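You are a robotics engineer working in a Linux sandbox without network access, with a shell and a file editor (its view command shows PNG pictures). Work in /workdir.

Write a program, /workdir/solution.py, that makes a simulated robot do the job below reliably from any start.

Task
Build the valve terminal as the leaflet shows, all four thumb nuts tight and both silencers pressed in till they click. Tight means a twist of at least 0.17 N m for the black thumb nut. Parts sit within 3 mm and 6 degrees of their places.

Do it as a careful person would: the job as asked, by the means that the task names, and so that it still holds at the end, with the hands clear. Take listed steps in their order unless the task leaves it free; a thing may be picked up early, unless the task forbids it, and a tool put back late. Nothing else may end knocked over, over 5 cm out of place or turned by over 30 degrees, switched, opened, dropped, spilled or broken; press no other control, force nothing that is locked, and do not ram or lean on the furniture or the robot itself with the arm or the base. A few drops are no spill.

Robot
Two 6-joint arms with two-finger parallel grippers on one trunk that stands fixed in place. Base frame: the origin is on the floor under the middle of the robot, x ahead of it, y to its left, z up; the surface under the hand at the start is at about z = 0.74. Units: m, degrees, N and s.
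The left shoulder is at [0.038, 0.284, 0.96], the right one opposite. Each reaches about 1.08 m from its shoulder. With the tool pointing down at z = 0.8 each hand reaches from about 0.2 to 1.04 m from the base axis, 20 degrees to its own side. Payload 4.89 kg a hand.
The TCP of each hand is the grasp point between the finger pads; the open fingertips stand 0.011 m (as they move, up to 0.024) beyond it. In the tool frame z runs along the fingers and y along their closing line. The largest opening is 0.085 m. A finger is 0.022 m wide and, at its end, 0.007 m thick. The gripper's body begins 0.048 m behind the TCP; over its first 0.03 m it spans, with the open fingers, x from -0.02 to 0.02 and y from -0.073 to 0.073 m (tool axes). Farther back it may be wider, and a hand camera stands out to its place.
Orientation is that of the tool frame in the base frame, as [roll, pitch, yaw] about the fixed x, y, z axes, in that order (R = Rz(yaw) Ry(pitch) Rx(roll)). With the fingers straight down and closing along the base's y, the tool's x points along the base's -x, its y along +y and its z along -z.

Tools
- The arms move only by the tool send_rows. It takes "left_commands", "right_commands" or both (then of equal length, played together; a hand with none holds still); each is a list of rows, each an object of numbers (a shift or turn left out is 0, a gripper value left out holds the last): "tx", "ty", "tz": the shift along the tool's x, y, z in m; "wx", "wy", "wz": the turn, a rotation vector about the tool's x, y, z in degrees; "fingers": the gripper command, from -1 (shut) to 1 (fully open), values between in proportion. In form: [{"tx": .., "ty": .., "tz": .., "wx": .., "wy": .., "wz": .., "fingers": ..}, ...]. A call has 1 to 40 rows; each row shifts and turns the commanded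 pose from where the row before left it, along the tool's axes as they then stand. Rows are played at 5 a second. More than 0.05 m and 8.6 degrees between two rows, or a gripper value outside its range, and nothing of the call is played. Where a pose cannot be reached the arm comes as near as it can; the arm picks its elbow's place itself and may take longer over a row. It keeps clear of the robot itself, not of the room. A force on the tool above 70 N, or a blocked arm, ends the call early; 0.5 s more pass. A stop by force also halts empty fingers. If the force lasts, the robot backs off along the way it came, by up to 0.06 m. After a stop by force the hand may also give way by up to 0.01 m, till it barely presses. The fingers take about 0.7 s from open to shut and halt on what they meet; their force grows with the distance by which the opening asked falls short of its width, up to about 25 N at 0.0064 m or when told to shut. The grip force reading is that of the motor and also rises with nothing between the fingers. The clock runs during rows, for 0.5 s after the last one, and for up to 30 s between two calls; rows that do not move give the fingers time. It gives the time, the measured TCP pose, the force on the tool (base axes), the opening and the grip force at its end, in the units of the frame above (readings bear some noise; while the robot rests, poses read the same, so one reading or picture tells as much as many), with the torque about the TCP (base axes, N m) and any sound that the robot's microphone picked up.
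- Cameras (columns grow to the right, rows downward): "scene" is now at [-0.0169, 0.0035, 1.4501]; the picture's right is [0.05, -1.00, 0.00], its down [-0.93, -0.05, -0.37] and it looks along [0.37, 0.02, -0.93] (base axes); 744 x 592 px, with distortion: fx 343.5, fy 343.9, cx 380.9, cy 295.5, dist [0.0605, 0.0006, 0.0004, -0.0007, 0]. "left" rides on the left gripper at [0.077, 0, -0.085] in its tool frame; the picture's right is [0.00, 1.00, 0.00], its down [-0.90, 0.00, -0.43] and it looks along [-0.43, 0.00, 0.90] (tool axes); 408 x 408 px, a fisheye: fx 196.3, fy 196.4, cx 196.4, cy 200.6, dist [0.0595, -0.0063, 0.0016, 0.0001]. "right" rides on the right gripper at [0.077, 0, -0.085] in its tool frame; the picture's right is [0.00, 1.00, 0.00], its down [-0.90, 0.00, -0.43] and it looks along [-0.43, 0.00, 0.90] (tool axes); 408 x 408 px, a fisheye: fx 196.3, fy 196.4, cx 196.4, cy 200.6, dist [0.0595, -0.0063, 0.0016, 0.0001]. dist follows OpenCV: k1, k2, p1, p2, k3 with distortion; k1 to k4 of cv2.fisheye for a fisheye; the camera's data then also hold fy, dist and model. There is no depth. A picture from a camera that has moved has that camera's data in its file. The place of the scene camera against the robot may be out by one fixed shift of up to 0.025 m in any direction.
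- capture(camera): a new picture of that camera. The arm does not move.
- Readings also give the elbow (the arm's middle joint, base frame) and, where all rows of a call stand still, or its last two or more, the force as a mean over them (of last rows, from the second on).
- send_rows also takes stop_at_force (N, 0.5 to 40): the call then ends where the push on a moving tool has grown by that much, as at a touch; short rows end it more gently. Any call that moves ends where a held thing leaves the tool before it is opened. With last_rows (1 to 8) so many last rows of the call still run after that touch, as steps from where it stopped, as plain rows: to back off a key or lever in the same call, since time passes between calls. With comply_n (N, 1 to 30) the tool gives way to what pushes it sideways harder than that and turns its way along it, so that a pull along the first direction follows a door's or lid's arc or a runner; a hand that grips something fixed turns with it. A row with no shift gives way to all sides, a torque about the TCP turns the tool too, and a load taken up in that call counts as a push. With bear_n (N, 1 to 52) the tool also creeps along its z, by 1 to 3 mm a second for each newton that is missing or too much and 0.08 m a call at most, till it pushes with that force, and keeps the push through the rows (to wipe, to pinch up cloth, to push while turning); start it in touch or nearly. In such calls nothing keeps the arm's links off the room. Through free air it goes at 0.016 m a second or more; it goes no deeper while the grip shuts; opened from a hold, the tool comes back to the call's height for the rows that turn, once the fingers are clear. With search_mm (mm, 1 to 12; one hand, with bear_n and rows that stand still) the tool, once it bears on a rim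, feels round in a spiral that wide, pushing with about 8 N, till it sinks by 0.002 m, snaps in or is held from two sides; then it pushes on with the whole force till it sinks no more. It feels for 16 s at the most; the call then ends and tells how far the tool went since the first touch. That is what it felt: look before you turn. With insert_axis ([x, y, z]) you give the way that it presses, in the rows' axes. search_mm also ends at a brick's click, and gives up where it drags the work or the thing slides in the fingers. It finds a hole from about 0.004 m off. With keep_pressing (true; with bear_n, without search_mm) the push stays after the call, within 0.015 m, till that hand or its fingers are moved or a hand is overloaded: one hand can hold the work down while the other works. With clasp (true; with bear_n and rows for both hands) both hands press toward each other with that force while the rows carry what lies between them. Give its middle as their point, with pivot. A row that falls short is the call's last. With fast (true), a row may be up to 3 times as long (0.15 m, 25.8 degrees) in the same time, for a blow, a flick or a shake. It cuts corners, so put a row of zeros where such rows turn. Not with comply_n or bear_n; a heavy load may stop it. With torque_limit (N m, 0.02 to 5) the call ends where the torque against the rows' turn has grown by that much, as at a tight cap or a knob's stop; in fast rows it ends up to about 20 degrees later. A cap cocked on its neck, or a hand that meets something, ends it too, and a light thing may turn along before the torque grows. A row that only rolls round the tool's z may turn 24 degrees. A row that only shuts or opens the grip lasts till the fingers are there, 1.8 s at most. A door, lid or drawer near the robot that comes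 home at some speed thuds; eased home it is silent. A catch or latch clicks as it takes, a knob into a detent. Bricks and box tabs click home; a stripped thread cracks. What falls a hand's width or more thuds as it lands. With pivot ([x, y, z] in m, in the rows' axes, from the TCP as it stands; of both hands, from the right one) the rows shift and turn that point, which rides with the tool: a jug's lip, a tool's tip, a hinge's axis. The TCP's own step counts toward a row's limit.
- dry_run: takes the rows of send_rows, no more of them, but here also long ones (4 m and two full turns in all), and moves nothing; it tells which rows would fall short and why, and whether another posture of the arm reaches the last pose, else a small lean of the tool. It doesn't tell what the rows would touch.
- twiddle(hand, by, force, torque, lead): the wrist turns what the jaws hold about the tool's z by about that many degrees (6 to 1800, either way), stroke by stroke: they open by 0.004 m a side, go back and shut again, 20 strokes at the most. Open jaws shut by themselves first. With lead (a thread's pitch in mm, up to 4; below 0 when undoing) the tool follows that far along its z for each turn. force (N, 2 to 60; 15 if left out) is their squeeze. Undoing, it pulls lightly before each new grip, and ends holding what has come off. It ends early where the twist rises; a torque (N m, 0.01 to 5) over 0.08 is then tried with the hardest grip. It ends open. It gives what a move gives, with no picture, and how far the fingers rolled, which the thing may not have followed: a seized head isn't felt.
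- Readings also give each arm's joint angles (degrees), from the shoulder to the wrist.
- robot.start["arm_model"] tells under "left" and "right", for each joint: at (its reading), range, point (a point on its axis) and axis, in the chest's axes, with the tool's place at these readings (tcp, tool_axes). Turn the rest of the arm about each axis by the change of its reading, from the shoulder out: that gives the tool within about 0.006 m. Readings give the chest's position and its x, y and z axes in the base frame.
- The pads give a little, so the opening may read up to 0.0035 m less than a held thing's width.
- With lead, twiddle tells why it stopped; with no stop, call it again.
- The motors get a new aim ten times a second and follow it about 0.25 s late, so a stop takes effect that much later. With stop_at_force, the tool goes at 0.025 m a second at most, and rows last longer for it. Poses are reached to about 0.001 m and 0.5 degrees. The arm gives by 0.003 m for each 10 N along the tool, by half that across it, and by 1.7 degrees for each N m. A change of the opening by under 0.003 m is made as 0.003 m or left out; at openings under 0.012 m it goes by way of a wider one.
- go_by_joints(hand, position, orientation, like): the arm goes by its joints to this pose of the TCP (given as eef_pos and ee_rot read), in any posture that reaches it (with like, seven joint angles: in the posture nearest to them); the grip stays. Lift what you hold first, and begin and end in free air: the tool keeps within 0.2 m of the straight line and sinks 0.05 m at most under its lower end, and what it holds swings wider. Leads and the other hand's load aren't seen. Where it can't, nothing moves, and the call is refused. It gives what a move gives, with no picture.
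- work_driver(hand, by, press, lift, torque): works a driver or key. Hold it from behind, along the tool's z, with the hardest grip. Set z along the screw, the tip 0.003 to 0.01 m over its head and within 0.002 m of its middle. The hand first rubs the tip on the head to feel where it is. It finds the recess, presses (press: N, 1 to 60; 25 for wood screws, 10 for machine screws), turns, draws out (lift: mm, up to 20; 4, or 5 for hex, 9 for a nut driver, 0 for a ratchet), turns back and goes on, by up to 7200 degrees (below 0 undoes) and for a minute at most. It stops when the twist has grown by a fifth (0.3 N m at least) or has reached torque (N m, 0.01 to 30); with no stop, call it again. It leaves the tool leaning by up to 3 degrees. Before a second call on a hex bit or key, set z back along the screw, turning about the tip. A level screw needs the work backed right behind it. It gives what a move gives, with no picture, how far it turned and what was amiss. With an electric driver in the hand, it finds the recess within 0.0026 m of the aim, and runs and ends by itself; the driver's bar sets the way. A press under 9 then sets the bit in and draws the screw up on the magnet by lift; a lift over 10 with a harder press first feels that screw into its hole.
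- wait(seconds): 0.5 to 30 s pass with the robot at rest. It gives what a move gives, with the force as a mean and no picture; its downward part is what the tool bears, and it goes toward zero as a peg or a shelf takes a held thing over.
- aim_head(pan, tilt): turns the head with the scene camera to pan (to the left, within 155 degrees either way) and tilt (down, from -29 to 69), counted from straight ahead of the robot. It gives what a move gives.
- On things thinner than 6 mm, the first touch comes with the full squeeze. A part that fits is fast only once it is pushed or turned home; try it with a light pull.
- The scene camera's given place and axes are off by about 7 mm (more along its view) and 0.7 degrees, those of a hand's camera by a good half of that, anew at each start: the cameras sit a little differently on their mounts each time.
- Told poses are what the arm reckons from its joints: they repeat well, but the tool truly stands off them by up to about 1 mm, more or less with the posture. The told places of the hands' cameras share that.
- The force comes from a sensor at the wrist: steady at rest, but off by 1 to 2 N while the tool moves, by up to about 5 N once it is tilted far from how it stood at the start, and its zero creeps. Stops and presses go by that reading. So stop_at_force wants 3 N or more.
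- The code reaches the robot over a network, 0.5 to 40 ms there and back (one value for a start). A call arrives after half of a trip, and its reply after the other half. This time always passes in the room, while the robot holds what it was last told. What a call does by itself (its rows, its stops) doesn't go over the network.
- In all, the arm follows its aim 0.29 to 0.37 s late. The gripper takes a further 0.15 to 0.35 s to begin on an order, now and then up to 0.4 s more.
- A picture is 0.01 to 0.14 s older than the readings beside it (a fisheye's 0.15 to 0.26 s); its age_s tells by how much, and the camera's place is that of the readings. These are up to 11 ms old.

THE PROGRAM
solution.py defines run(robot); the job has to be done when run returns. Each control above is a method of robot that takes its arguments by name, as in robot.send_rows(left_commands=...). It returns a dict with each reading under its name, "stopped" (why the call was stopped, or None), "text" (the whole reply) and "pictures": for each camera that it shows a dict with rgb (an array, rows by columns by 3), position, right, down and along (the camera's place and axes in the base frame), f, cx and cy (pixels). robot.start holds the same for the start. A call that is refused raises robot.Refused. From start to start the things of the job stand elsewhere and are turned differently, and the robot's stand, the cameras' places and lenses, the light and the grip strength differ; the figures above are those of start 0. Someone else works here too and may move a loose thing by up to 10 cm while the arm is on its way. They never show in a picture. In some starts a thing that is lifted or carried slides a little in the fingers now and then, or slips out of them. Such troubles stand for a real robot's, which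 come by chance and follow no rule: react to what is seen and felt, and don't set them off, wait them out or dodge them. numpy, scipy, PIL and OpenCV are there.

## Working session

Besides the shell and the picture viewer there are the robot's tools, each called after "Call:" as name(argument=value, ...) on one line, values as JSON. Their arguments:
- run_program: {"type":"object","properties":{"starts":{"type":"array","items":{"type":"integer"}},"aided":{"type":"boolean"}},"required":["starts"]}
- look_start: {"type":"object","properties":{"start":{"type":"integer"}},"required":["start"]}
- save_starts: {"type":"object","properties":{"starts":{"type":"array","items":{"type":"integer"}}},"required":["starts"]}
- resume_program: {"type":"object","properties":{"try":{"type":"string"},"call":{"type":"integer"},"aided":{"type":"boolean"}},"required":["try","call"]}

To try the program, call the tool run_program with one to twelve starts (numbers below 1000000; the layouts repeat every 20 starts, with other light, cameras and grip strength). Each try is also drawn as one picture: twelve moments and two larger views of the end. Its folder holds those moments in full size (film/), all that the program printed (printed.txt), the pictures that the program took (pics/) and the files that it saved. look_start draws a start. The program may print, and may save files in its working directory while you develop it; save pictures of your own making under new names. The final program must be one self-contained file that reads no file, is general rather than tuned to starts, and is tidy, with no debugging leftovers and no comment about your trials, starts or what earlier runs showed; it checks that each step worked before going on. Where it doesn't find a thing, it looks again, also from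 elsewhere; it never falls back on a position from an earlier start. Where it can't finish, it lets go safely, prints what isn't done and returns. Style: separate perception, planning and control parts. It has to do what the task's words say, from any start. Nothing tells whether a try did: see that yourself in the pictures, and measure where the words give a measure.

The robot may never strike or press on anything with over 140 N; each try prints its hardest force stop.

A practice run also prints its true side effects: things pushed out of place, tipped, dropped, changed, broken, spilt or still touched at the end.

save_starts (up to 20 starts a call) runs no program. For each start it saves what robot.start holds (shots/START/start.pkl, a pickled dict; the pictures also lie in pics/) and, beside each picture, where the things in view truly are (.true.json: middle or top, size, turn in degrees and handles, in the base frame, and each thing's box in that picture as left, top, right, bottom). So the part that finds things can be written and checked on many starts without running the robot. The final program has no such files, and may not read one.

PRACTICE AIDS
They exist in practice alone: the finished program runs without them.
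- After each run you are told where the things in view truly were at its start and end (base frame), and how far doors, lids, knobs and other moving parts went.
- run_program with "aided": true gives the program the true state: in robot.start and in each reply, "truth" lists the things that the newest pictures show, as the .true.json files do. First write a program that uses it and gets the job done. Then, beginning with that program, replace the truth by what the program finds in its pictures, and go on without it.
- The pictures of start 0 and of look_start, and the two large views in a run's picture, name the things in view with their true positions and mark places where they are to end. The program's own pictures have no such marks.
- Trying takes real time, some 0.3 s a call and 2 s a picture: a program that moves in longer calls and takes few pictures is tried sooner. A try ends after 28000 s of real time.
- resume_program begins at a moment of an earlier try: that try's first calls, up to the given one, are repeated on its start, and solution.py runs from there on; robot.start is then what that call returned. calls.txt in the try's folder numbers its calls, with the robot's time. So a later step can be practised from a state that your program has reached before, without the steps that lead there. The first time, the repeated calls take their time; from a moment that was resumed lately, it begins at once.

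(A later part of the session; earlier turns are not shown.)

```bash
cd /workdir/dev; cat src/c_things.py src/devlog.py 2>/dev/null; cat devlog.py dropper2.py
```

```text
# =====================================================================================
# The things of the job, and the hand.  Shapes are given in mm.
# =====================================================================================

TABLE_HEIGHT = 0.74
MAT_TOP = TABLE_HEIGHT + 0.012
MANIFOLD_TOP = MAT_TOP + 0.0374
STATIONS = (-104, -52, 0, 52)
STUD_Y = 24
PORTS = ((109.7, 25), (109.7, -25))


def fingertip(width):
    """How far the fingertips stand beyond the TCP at an opening; they move on an arc."""
    return np.sqrt(0.0572 ** 2 - (width / 2 - 0.0052) ** 2) - 0.0325


@functools.lru_cache(maxsize=None)
def hand_shape(width_mm):
    """The gripper, its camera and the wrist in the tool frame."""
    tip, pad = fingertip(width_mm * MM) / MM, width_mm / 2
    links = (((-11, 11), [(pad, tip), (pad + 7.5, tip), (pad + 13, tip - 16), (pad + 13, tip - 38), (pad, tip - 38)]),
             ((-14, 14), [(pad + 3, tip - 39), (pad + 14, tip - 38), (pad + 31, tip - 45), (pad + 3, tip - 53)]),
             ((-20, 20), [(pad + 2, tip - 42), (pad + 13, tip - 45), (19, -84), (7, -84)]),
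             ((-14, 14), [(pad + 15, tip - 48), (pad + 31, tip - 45), (69, -68), (66, -90), (20, -90)]))
    fingers = [slab(x, [(side * y, z) for y, z in outline]) for x, outline in links for side in (1, -1)]
    return Shape(*fingers, box((-20, 20), (-42, 42), (-97, -52)), box((-57, 38), (-38, 38), (-115, -76)),
                 cylinder(0, 0, 44, (-200, -97)), box((38, 100), (-17, 17), (-116, -78)))


CAMERA_MOUNT = pose((0.077, 0, -0.0843), spin(Y * -25.5) @ spin(Z * 90))
ARM_COLUMN = Shape(cylinder(0, 0, 85, (-260, 140)))
UPPER_ARM = Shape(cylinder(0, 0, 60, (-70, 480)))
PARKED_ARM = Shape(box((-450, 100), (-130, 130), (-60, 300)))

TABLE = Shape(box((-800, 800), (-190, 490), (-70, -12)))
WALL = Shape(box((-1500, 1500), (490, 600), (-12, 1500)))
NEIGHBOURS = [Shape(box(x, (100, 490), (-12, 290))) for x in ((-1200, -730), (730, 1200))]
WORK_AREA = box((-570, 570), (-168, 440), (-13, -12))
MAT = Shape(box((-400, 400), (-160, 160), (-12, 0), "teal"),
            box((-106, 66), (-155, -137), (0, 0.02), "grey", mark=True, sharp=False),
            *(cylinder(310, y, 10.5, (0, 18), "print", sharp=False) for y in (40, 100)))
LEAFLET = Shape(slab((-210, 210), [(-96, 0), (96, 0), (39, 265)], "print"))
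MANIFOLD = Shape(
    box((-145, 145), (-66, 66), (-38, -30), "grey"),
    box((-130, 130), (-46, 46), (-30, 0), "grey"),
    *(spot(x, y, 0, 3.8, "black") for x in STATIONS for y in (-16, -4, 8)),
    box((-122, 70), (-64, -46), (-30, -9), "print", sharp=False),
    *(cylinder(x, STUD_Y, 2.8, (0, 27 if x > 0 else 71), "grey") for x in STATIONS),
    *(cylinder(x, -30, 2.5, (0, 10), "grey") for x in STATIONS),
    *(solid for x, y in PORTS for solid in (cylinder(x, y, 7.5, (0, 18), "grey"), spot(x, y, 18, 4.2, "black"))))


def valve_shape(paint):
    return Shape(box((-13, 13), (-45, 45), (0, 30), paint), spot(0, STUD_Y, 30, 3.2, "black"),
                 box((-12, 12), (-44, 8), (30, 44), paint), patch((-11, 11), (-21.5, -5.5), 44, "grey"),
                 spot(0, -34.4, 44.5, 3.5, "yellow"))


PLATE = Shape(box((-13, 13), (-45, 45), (0, 16), "red"),
              *(spot(0, y, z, 3.2, "black", facing) for y in (STUD_Y, -30) for z, facing in ((16, 1), (0, -1))),
              patch((-9.5, 9.5), (-10, -6), 16, "lettering"))
COIL = Shape(box((-14, 14), (-16, 16), (0, 30), "black"),
             spot(0, 0, 30, 3.2, "black"), spot(0, 0, 0, 3.2, "black", facing=-1),
             box((-11, 11), (16, 30), (5, 25), "grey"), spot(0, 23.5, 25.5, 2.2, "yellow"))
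NUT = Shape(cylinder(0, 0, 7, (0, 5), "black"), spot(0, 0, 0, 3.2, "black", facing=-1),
            cylinder(0, 0, 12.5, (5, 15), "black"), spot(0, 0, 15, 3.2, "black"))
SILENCER = Shape(cylinder(0, 0, 4, (0, 16), "grey"), cylinder(0, 0, 9, (16, 52), "grey"),
                 cylinder(0, 0, 9, (52, 55), "grey", top_radius=7))


@dataclass(eq=False)
class Kind:
    """A kind of part. In its own frame z is up when it is mounted."""
    name: str
    shape: Shape
    pinches: tuple  # closing axis, width, spot between the pads, and how far past it the fingertips may go
    edges: tuple  # closing axis, width, and the x, y and z of further spots that will do at a pinch
    stands: tuple  # the directions that may point up when it is set down on the mat
    round: bool = False
    twins: tuple = ()  # axes of half turns that leave its outline the same
    slants: tuple = ()  # tilts at which it may lean on an edge while its outline hardly shows it
    slot_lean: float = 1  # how far the hand may lean while mounting it

    @property
    def paint(self):
        return self.shape.solids[0].paint

    @property
    def rests(self):
        """The directions that may point up when it is found on a flat surface."""
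        return (Z, X, -Z) if self.round else (Z, X, -X, Y, -Y, -Z)


UPRIGHT, ON_END, ON_SIDE = ((0, 0, 1),), ((0, 1, 0), (0, -1, 0)), ((1, 0, 0), (-1, 0, 0))
ALONG = (-40, -20, 0, 20, 40)
VALVES = [Kind(f"{paint} valve", valve_shape(paint), stands=UPRIGHT + ON_END + ON_SIDE,
               pinches=((X, 26, (0, 0, 20), (10, 5, 0)), (X, 26, (0, -16, 22), (10, 5)), (X, 26, (0, 16, 16), (8, 4)),
                        (Z, 44, (0, -10, 22), (9, 4, 1, -2, -5, -8))),
               edges=((X, 26, [0], ALONG, (5, 25)), (X, 24, [0], (-39, -18, 3), [39]), (Y, 52, [0], [-18], [37]),
                      (Z, 44, (-7, 7), (-39, -18, 3), [22]), (Z, 30, (-8, 8), (22, 40), [15])))
          for paint in ("blue", "green", "orange")]
RED_PLATE = Kind("red plate", PLATE, stands=UPRIGHT + ON_END + ON_SIDE, twins=(X, Y, Z),
                 pinches=(*((X, 26, (0, y, 9), (5, 3, 1, -1.5, -5)) for y in (0, -16, 16)),
                          (Z, 16, (0, 0, 8), (9, 4, 1, -2, -5))),
                 edges=((X, 26, [0], ALONG, (4, 12)), (Z, 16, (-8, 8), ALONG, [8])))
SOLENOID = Kind("coil", COIL, stands=UPRIGHT + ON_END[:1] + ON_SIDE, twins=(Y,),
                pinches=((X, 28, (0, 0, 18), (8, 4, 0)), (Y, 46, (0, 7, 15), (8, 4, 0, -3, -6)),
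                         (Z, 30, (0, 0, 15), (8, 4, 0, -3, -6))),
                edges=((X, 28, [0], (-11, 11), (5, 25)), (Z, 30, (-9, 9), (-11, 11), [15]),
                       (Y, 46, (-6, 6), [7], (10, 20)), (X, 22, [0], [25], (10, 20)), (Z, 20, (-6, 6), [25], [15])))
THUMB_NUT = Kind("thumb nut", NUT, stands=UPRIGHT + ON_END, round=True, slants=(28, 55, 125, 152),
                 pinches=((X, 25, (0, 0, 10), (6, 3, 0.5, -1.5)), (X, 25, (0, 0, 15), (9, 6, 4)),
                          (Z, 15, (0, 0, 7.5), (6, 3, -1)), (X, 25, (0, 0, 0), (9, 7.5, 6))),
                 edges=((X, 25, [0], [0], (8, 12)), (Z, 15, [0], (-3, 3), [7.5]), (X, 14, [0], [0], [2.5])))
MUFFLER = Kind("silencer", SILENCER, stands=ON_END, round=True, slot_lean=62,
               pinches=((X, 18, (0, 0, 38), (6, 3, 1, -1)), (Z, 55, (0, 0, 27.5), (6, 3))),
               edges=((X, 18, [0], [0], (20, 34, 48)), (Z, 55, [0], [0], [27.5]), (X, 8, [0], [0], [4])))
KINDS = (*VALVES, RED_PLATE, SOLENOID, THUMB_NUT, MUFFLER)


@dataclass(eq=False)
class Part(Body):
    kind: Kind = None
    quality: float = 0.0


@dataclass(eq=False)
class Slot:
    """A part's place on the manifold, in mm.

    The part meets its stud or port at the height entry above that place, and stays at the
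    height rest until it is screwed or pressed home."""
    name: str
    kind: Kind
    place: tuple
    entry: float
    rest: float = 0.0

    @property
    def foot(self):
        """Where the axis of the stud or port meets the part's underside, in m."""
        x, y, z = self.place
        return np.array([x, y or STUD_Y, z]) * MM


LEAFLET_STEPS = (
    *(Slot(valve.name, valve, (x, 0, 0), 71 * MM) for valve, x in zip(VALVES, STATIONS)),
    Slot("red plate", RED_PLATE, (STATIONS[3], 0, 0), 27 * MM),
    *(Slot(f"coil on the {valve.name}", SOLENOID, (x, STUD_Y, 30), 41 * MM) for valve, x in zip(VALVES, STATIONS)),
    Slot("thumb nut on the red plate", THUMB_NUT, (STATIONS[3], STUD_Y, 16), 11 * MM, 5.7 * MM),
    *(Slot(f"thumb nut on the {valve.name}", THUMB_NUT, (x, STUD_Y, 60), 11 * MM, 5.7 * MM)
      for valve, x in zip(VALVES, STATIONS)),
    *(Slot(f"silencer {number}", MUFFLER, (*port, 2), 16 * MM, 2.7 * MM) for number, port in enumerate(PORTS, 1)))


# ---- development log (not part of the final program)
import time, pickle, resource, traceback, faulthandler
DOG=open("dog.txt","w")
class Spy:
    def __init__(s, robot): s.r=robot; s.start=robot.start; s.Refused=robot.Refused; s.n=0; s.t=0; s.truth=robot.start.get('truth'); s.last={}; s.pic=0; s.shots=[]
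    def __getattr__(s, name):
        def call(**a):
            faulthandler.dump_traceback_later(900,exit=True,file=DOG); r=getattr(s.r,name)(**a); s.n+=1; s.t=r.get('t',s.t)
            if name=='capture':
                s.truth=r.get('truth'); s.pic+=1; d=dict(r['pictures'][a['camera']]); d.update(cam=a['camera'],truth=s.truth,read={k:v for k,v in s.last.items() if k not in('pictures','truth','text')},t=s.t,n=s.n); s.shots.append(d)
            elif 't' in r: s.last=r
            extra=[l[:150] for l in r['text'].split('\n') if l.startswith('heard') or (l.startswith('stopped') and 'as was asked' not in l and 'amount asked' not in l) or 'fall short' in l or 'fell short' in l]
            if extra: log('      !',name,extra)
            return r
        return call
def log(*a):
    with open('log.txt','a') as f: print('%4d %6.1f p%-3d'%(SPY.n,SPY.t,len(SPY.shots)-1),*a,file=f)
def vs_truth(body,word=None):
    if not SPY.truth: return ''
    c=body.middle; T=[t for t in SPY.truth if word is None or word in t['name']]
    if not T: return 'unseen'
    t=min(T,key=lambda t:np.linalg.norm(np.array(t['centre'])-c)); yaw=Rotation.from_matrix(body.pose[:3,:3]).as_euler('xyz',degrees=True)[2]
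    return f"[err {np.round((c-t['centre'])*1e3,1)} yaw {wrap(yaw-t['yaw']):.1f} tilt {angle_between(body.pose[:3,2],Z):.1f}/{t['tilt']}]"
def dsc(p): return f"{p.kind.name} {np.round(p.middle,3)} tilt {angle_between(p.pose[:3,2],Z):.0f} q {p.quality:.2f} {vs_truth(p,p.kind.name.split()[-1])}"
def hook(owner,name,after=None,before=None):
    f=getattr(owner,name) if not isinstance(owner,dict) else owner[name]
    def g(*a,**k):
        if before: log(before(*a,**k))
        r=f(*a,**k)
        if after:
            try: m=after(r,*a,**k)
            except Exception as e: m=f'hook {name} {e!r}'
            if m: log(m)
        return r
    if isinstance(owner,dict): owner[name]=g
    else: setattr(owner,name,g)
G=globals()
_si=Setback.__init__
def _init(s,*a): _si(s,*a); log('SETBACK',*a)
Setback.__init__=_init
hook(G,'calibrate',lambda r,m,P: f"calibrate {len(P)} share {r:.2f} mount {np.round((inverse(CAMERA_MOUNT)@P[0].camera.mount)[:3,3]*1e3,1)} {np.round(spin_of((inverse(CAMERA_MOUNT)@P[0].camera.mount)[:3,:3]),2)} {vs_truth(m,'manifold')}")
hook(Bench,'refine_furniture',lambda r,b,P: f"furniture mat {np.round(b.mat.pose[:2,3],3)} {heading(b.mat.pose[:3,0]):.1f} leaflet {np.round(b.leaflet.pose[:2,3],3)} {heading(b.leaflet.pose[:3,0]):.1f}")
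_up=Bench.update_parts
def _update(b,P,near=None,h=()):
    old=list(b.loose); SPY.shots[-1].setdefault('updates',[]).append(dict(ids=[p.id for p in P],mounts=[p.camera.mount for p in P],teals=[p.camera.teal for p in P],near=near,M=b.manifold.pose,B=b.mat.pose,L=b.leaflet.pose,filled={s.name:v for s,v in b.filled.items()},loose=[(p.kind.name,p.pose,p.quality) for p in old],hints=[(p.kind.name,p.pose) for p in h]))
    _up(b,P,near,h)
    log(f"  update {len(P)} pics, {len(b.loose)} loose"+''.join('\n                    '+dsc(p) for p in b.loose if p not in old and not h))
Bench.update_parts=_update
_pic=Hand.picture
def _picture(s):
    p=_pic(s); p.id=len(SPY.shots)-1; return p
Hand.picture=_picture
hook(Lookout,'examine',lambda r,s,p: f"  examined {s.hand.name} {len(r[1])} "+dsc(r[0]))
hook(Lookout,'search_near',before=lambda s,p: f'search_near {np.round(p,3)}')
hook(Lookout,'sweep',before=lambda s: f'sweep {s.sweeps}')
hook(Fitter,'work_on',before=lambda s,slot: f'== {slot.name}   cpu {time.process_time():.0f}')
hook(Bench,'neighbour',lambda r,*a: f'  neighbour {r and r.name}')
hook(Fitter,'approach',lambda r,s,p,slot: '  NO PLAN' if not r else f"  plan {s.hand.name} w {r.grasp.width*1e3:.0f}/{r.grasp.opening*1e3:.0f} c {r.grasp.cost:.2f} lean {lean_of(p.pose@r.grasp.pose):.0f}>{lean_of(r.target@r.grasp.pose):.0f} final {r.final} {np.round(r.target[:3,3],3)}")
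hook(Bench,'confirm',lambda r,b,p,P: f"  confirm {r} q {b.survey(P[-1:]).quality(p,P[-1:],0.6):.2f} "+dsc(p))
hook(Fitter,'take',lambda r,s,*a: f"  took w {s.hand.reading('width')} f {s.hand.reading('grasp_force')}")
_ml=measure_load
def measure_load(load,pic):
    r=_ml(load,pic); e=r@inverse(load.pose); c=carry(r,load.shape.middle)-load.middle; SPY.shots[-1]['load']=(load.kind.name,load.pose,r,load.grasp.width); SPY.shots[-1]['mount']=pic.camera.mount
    log(f"  load d {np.round(c*1e3,1)} {np.round(spin_of(e[:3,:3]),1)} {vs_truth(Body(load.shape,pic.carrier@r),load.kind.name.split()[-1])}"); return r
_fe=fit_edges
def fit_edges(*a,**k):
    SPY.share=_fe(*a,**k); return SPY.share
_tm=Bench.track_manifold
def _track(b,P,o=()):
    old=b.manifold.pose; r=_tm(b,P,o); e=inverse(old)@b.manifold.pose; SPY.shots[-1].update(M=b.manifold.pose,mount=P[0].camera.mount,filled={s.name:h for s,h in b.filled.items()})
    log(f"  track {SPY.share:.2f} d {np.round(e[:2,3]*1e3,1)} {spin_of(e[:3,:3])[2]:.2f}"); return r
Bench.track_manifold=_track
_be=best_by_edges
def best_by_edges(*a,**k):
    SPY.best=_be(*a,**k); return SPY.best
hook(Bench,'is_seated',lambda r,b,s,P: "  misfit %.1f %.1f %s"%(gap(SPY.best.pose,b.seat(s))[0]*1e3,gap(SPY.best.pose,b.seat(s))[1],r))
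_feel=Hand.feel
def _f(s,goal,step=MM,force=4):
    r=_feel(s,goal,step,force)
    if r or step==MM: log(f"    feel {r} short {np.round((s.tool-goal)[:3,3]*1e3,1)} F {s.reading('force')}")
    return r
Hand.feel=_f
TURN=[0]
hook(Fitter,'screw',lambda r,*a: f'    screwed {TURN[0]/360:.2f}',lambda *a: TURN.__setitem__(0,0) or '    screw')
hook(Hand,'roll',lambda r,s,a,**k: a>0 and (TURN.__setitem__(0,TURN[0]+r[0]) or r[1] or k['torque_limit']>0.1) and f"    roll {a:.0f}: {r[0]:.0f} {r[1]} turns {TURN[0]/360:.2f} limit {k['torque_limit']:.2f} F {s.reading('force')} w {s.reading('width')} {s.reading('grasp_force')}")
hook(Hand,'bear',lambda r,s,f: f"    bear {f} snaps {s.snaps} z {s.tool[2,3]:.4f} F {s.reading('force')}")
hook(Bench,'hindrance',lambda r,*a: f'  hindrance {r and dsc(r)}')
hook(Bench,'regain_manifold',lambda r,b,P: f"  regain {vs_truth(b.manifold,'manifold')}")
hook(Fitter,'set_down',lambda r,s,f: '  set down')
_bd=Fitter.build
def _build(s):
    try: _bd(s)
    except Setback: raise
    except Exception: log('CRASH',traceback.format_exc()); raise
Fitter.build=_build
_run=run
def run(robot):
    global SPY
    np.set_printoptions(precision=4,suppress=True,linewidth=200)
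    SPY=Spy(robot); t0=time.time()
    try: _run(SPY)
    except Exception: log(traceback.format_exc()); raise
    finally:
        log('END real',round(time.time()-t0),'cpu',round(time.process_time()),'MB',resource.getrusage(resource.RUSAGE_SELF).ru_maxrss//1024)
        faulthandler.cancel_dump_traceback_later(); pickle.dump(SPY.shots,open('shots.pkl','wb'))

# ---- development harness: lets go of parts somewhere on the way, to practise getting them back
_co=Fitter.carry_over; _send=Hand.send; RNG=None; DROPS=collections.Counter(); ARMED=[False]
def _carry(s,frame,height):
    global RNG
    RNG=RNG or np.random.default_rng(int(abs(s.robot.start['left_eef_pos'][0])*1e4+abs(s.robot.start['right_eef_pos'][1])*1e7))
    slot=s.open_slots[0]; ARMED[0]=DROPS[slot]<1 and RNG.random()<0.6
    if ARMED[0]: DROPS[slot]+=1
    try: return _co(s,frame,height)
    finally: ARMED[0]=False
def _s(s,rows,**o):
    if ARMED[0] and s.load and len(rows)>5:
        ARMED[0]=False; k=int(RNG.integers(0,len(rows)-3)); rows=[dict(r) for r in rows[:k+5]]; rows[k]['fingers']=float(2*(s.width+0.006)/0.085-1); log('DROP',s.load.kind.name,k)
    return _send(s,rows,**o)
Fitter.carry_over=_carry; Hand.send=_s
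```

```bash
cd /workdir/runs; grep -nE "^ *[0-9]+ +[0-9.]+ p[0-9]+ +== |SETBACK|END|DROP|CRASH|NO PLAN|neighbour|screwed|misfit|hindrance" 028_start122/log.txt | cut -c1-190 | awk '{ if ($0 !~ /== /) print; else if (last!=$5$6$7$8$9$10) {print; last=$5$6$7$8$9$10} }' | tail -90
```

```text
27: 125  199.0 p25  DROP blue valve 4
28: 126  201.9 p25  SETBACK the blue valve slipped out of the fingers
29: 128  206.0 p25  == blue valve   cpu 105
47: 183  285.4 p34    misfit 0.9 0.8 True
48: 183  285.4 p34  == green valve   cpu 117
54: 206  314.8 p37  DROP green valve 7
56: 207  318.5 p37  SETBACK the green valve slipped out of the fingers
57: 210  323.7 p37  == green valve   cpu 122
70: 260  403.3 p45  == green valve   cpu 138
85: 300  465.8 p51    misfit 0.7 0.5 True
86: 300  465.8 p51  == orange valve   cpu 147
105: 356  563.6 p59    misfit 0.8 1.0 True
106: 356  563.6 p59  == red plate   cpu 163
119: 392  619.1 p65    misfit 0.4 0.6 True
120: 392  619.1 p65  == coil on the blue valve   cpu 170
127: 421  670.3 p70  DROP coil 0
128: 422  672.1 p70  SETBACK the coil slipped out of the fingers
146: 484  772.3 p81    misfit 1.2 0.9 True
147: 484  772.3 p81  == coil on the green valve   cpu 214
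154: 513  828.3 p86  DROP coil 7
156: 514  831.6 p86  SETBACK the coil slipped out of the fingers
192: 637 1035.9 p105   misfit 0.9 0.7 True
193: 637 1035.9 p105 == coil on the orange valve   cpu 275
199: 664 1076.6 p108 DROP coil 15
200: 665 1081.3 p108 SETBACK the coil slipped out of the fingers
212: 708 1209.9 p116 SETBACK the coil slipped out of the fingers
223: 751 1343.3 p124 SETBACK the coil did not come between the fingers
257: 869 1568.1 p140   misfit 0.9 0.1 True
258: 869 1568.1 p140 == thumb nut on the red plate   cpu 515
265: 900 1626.2 p145 DROP thumb nut 3
267: 901 1629.0 p145 SETBACK the thumb nut slipped out of the fingers
271: 926 1677.5 p149 SETBACK the thumb nut is no longer where it was seen
289: 997 1788.3 p165   NO PLAN
290: 997 1788.3 p165   hindrance silencer [ 0.529 -0.158  0.779] tilt 0 q 0.72 [err [-0.7 -0.7  0.4] yaw -78.9 tilt 0.0/0]
298:1023 1868.0 p168 == thumb nut on the red plate   cpu 624
302:1039 1903.1 p172   NO PLAN
303:1039 1903.1 p172   hindrance None
309:1069 1989.0 p177 SETBACK the thumb nut did not come between the fingers
314:1087 2024.4 p181   NO PLAN
315:1087 2024.4 p181   hindrance None
321:1120 2120.7 p186 SETBACK the thumb nut did not come between the fingers
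326:1143 2165.2 p190   NO PLAN
327:1143 2165.2 p190   hindrance None
333:1166 2239.4 p195 SETBACK the thumb nut has moved
338:1184 2273.6 p199   NO PLAN
339:1184 2273.6 p199   hindrance None
345:1207 2348.6 p204 SETBACK the thumb nut has moved
350:1226 2383.9 p208   NO PLAN
351:1226 2383.9 p208   hindrance None
365:1282 2520.8 p216 SETBACK the thumb nut did not come between the fingers
369:1301 2553.4 p220 SETBACK the thumb nut is no longer where it was seen
407:1581 3013.2 p237     screwed 6.14
408:1583 3016.0 p237 == thumb nut on the blue valve   cpu 954
414:1604 3045.9 p240 DROP thumb nut 7
416:1605 3049.1 p240 SETBACK the thumb nut slipped out of the fingers
425:1637 3094.2 p247   NO PLAN
426:1637 3094.2 p247   hindrance None
463:1809 3404.4 p264     screwed 6.29
464:1811 3407.3 p264 == thumb nut on the green valve   cpu 993
484:1923 3598.6 p273     screwed 6.22
485:1925 3601.5 p273 == thumb nut on the orange valve   cpu 1003
491:1946 3630.6 p276 DROP thumb nut 4
493:1947 3633.2 p276 SETBACK the thumb nut slipped out of the fingers
502:1983 3685.4 p283   NO PLAN
503:1983 3685.4 p283   hindrance None
509:2013 3751.0 p288 SETBACK the thumb nut did not come between the fingers
514:2031 3775.2 p292   NO PLAN
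515:2031 3775.2 p292   hindrance None
521:2061 3839.6 p297 SETBACK the thumb nut did not come between the fingers
526:2080 3865.2 p301   NO PLAN
527:2080 3865.2 p301   hindrance None
540:2136 3969.3 p310   NO PLAN
541:2136 3969.3 p310   hindrance None
554:2192 4068.1 p319   NO PLAN
555:2192 4068.1 p319   hindrance silencer [0.481 0.122 0.779] tilt 0 q 0.67 [err [-0.8  0.1 -0.4] yaw 147.0 tilt 0.2/0]
605:2400 4407.1 p339     screwed 6.19
606:2402 4409.9 p339 == silencer 1   cpu 1152
613:2433 4461.0 p344 DROP silencer 7
615:2434 4464.2 p344 SETBACK the silencer slipped out of the fingers
616:2436 4466.3 p344 == silencer 1   cpu 1162
636:2496 4552.9 p355 == silencer 1   cpu 1179
641:2508 4572.6 p356 == silencer 2   cpu 1179
648:2543 4625.6 p361 DROP silencer 2
649:2544 4627.8 p361 SETBACK the silencer slipped out of the fingers
650:2546 4631.9 p361 == silencer 2   cpu 1186
672:2615 4739.8 p372 == silencer 2   cpu 1197
677:2629 4762.7 p373 END real 5484 cpu 1197 MB 446
```

```bash
cd /workdir/runs; for d in 026_* 028_*; do echo -n "$d: "; grep -E "screwed" $d/log.txt | awk '{printf "%s ", $NF}'; echo; done
```

```text
026_start40: 
026_start44: 
026_start46: 
026_start49: 
026_start52: 
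026_start53: 
026_start55: 
026_start58: 
028_start121: 
028_start122: 6.14 6.29 6.22 6.19 
028_start123: 6.13 6.16 6.14 6.10 
028_start125: 6.20 6.22 6.35 
028_start127: 6.06 6.08 6.11 6.18 
028_start128: 6.13 6.39 6.24 6.24 
028_start130: 6.22 6.18 6.26 6.23 
028_start134: 6.24 6.24 6.16 6.20 
```

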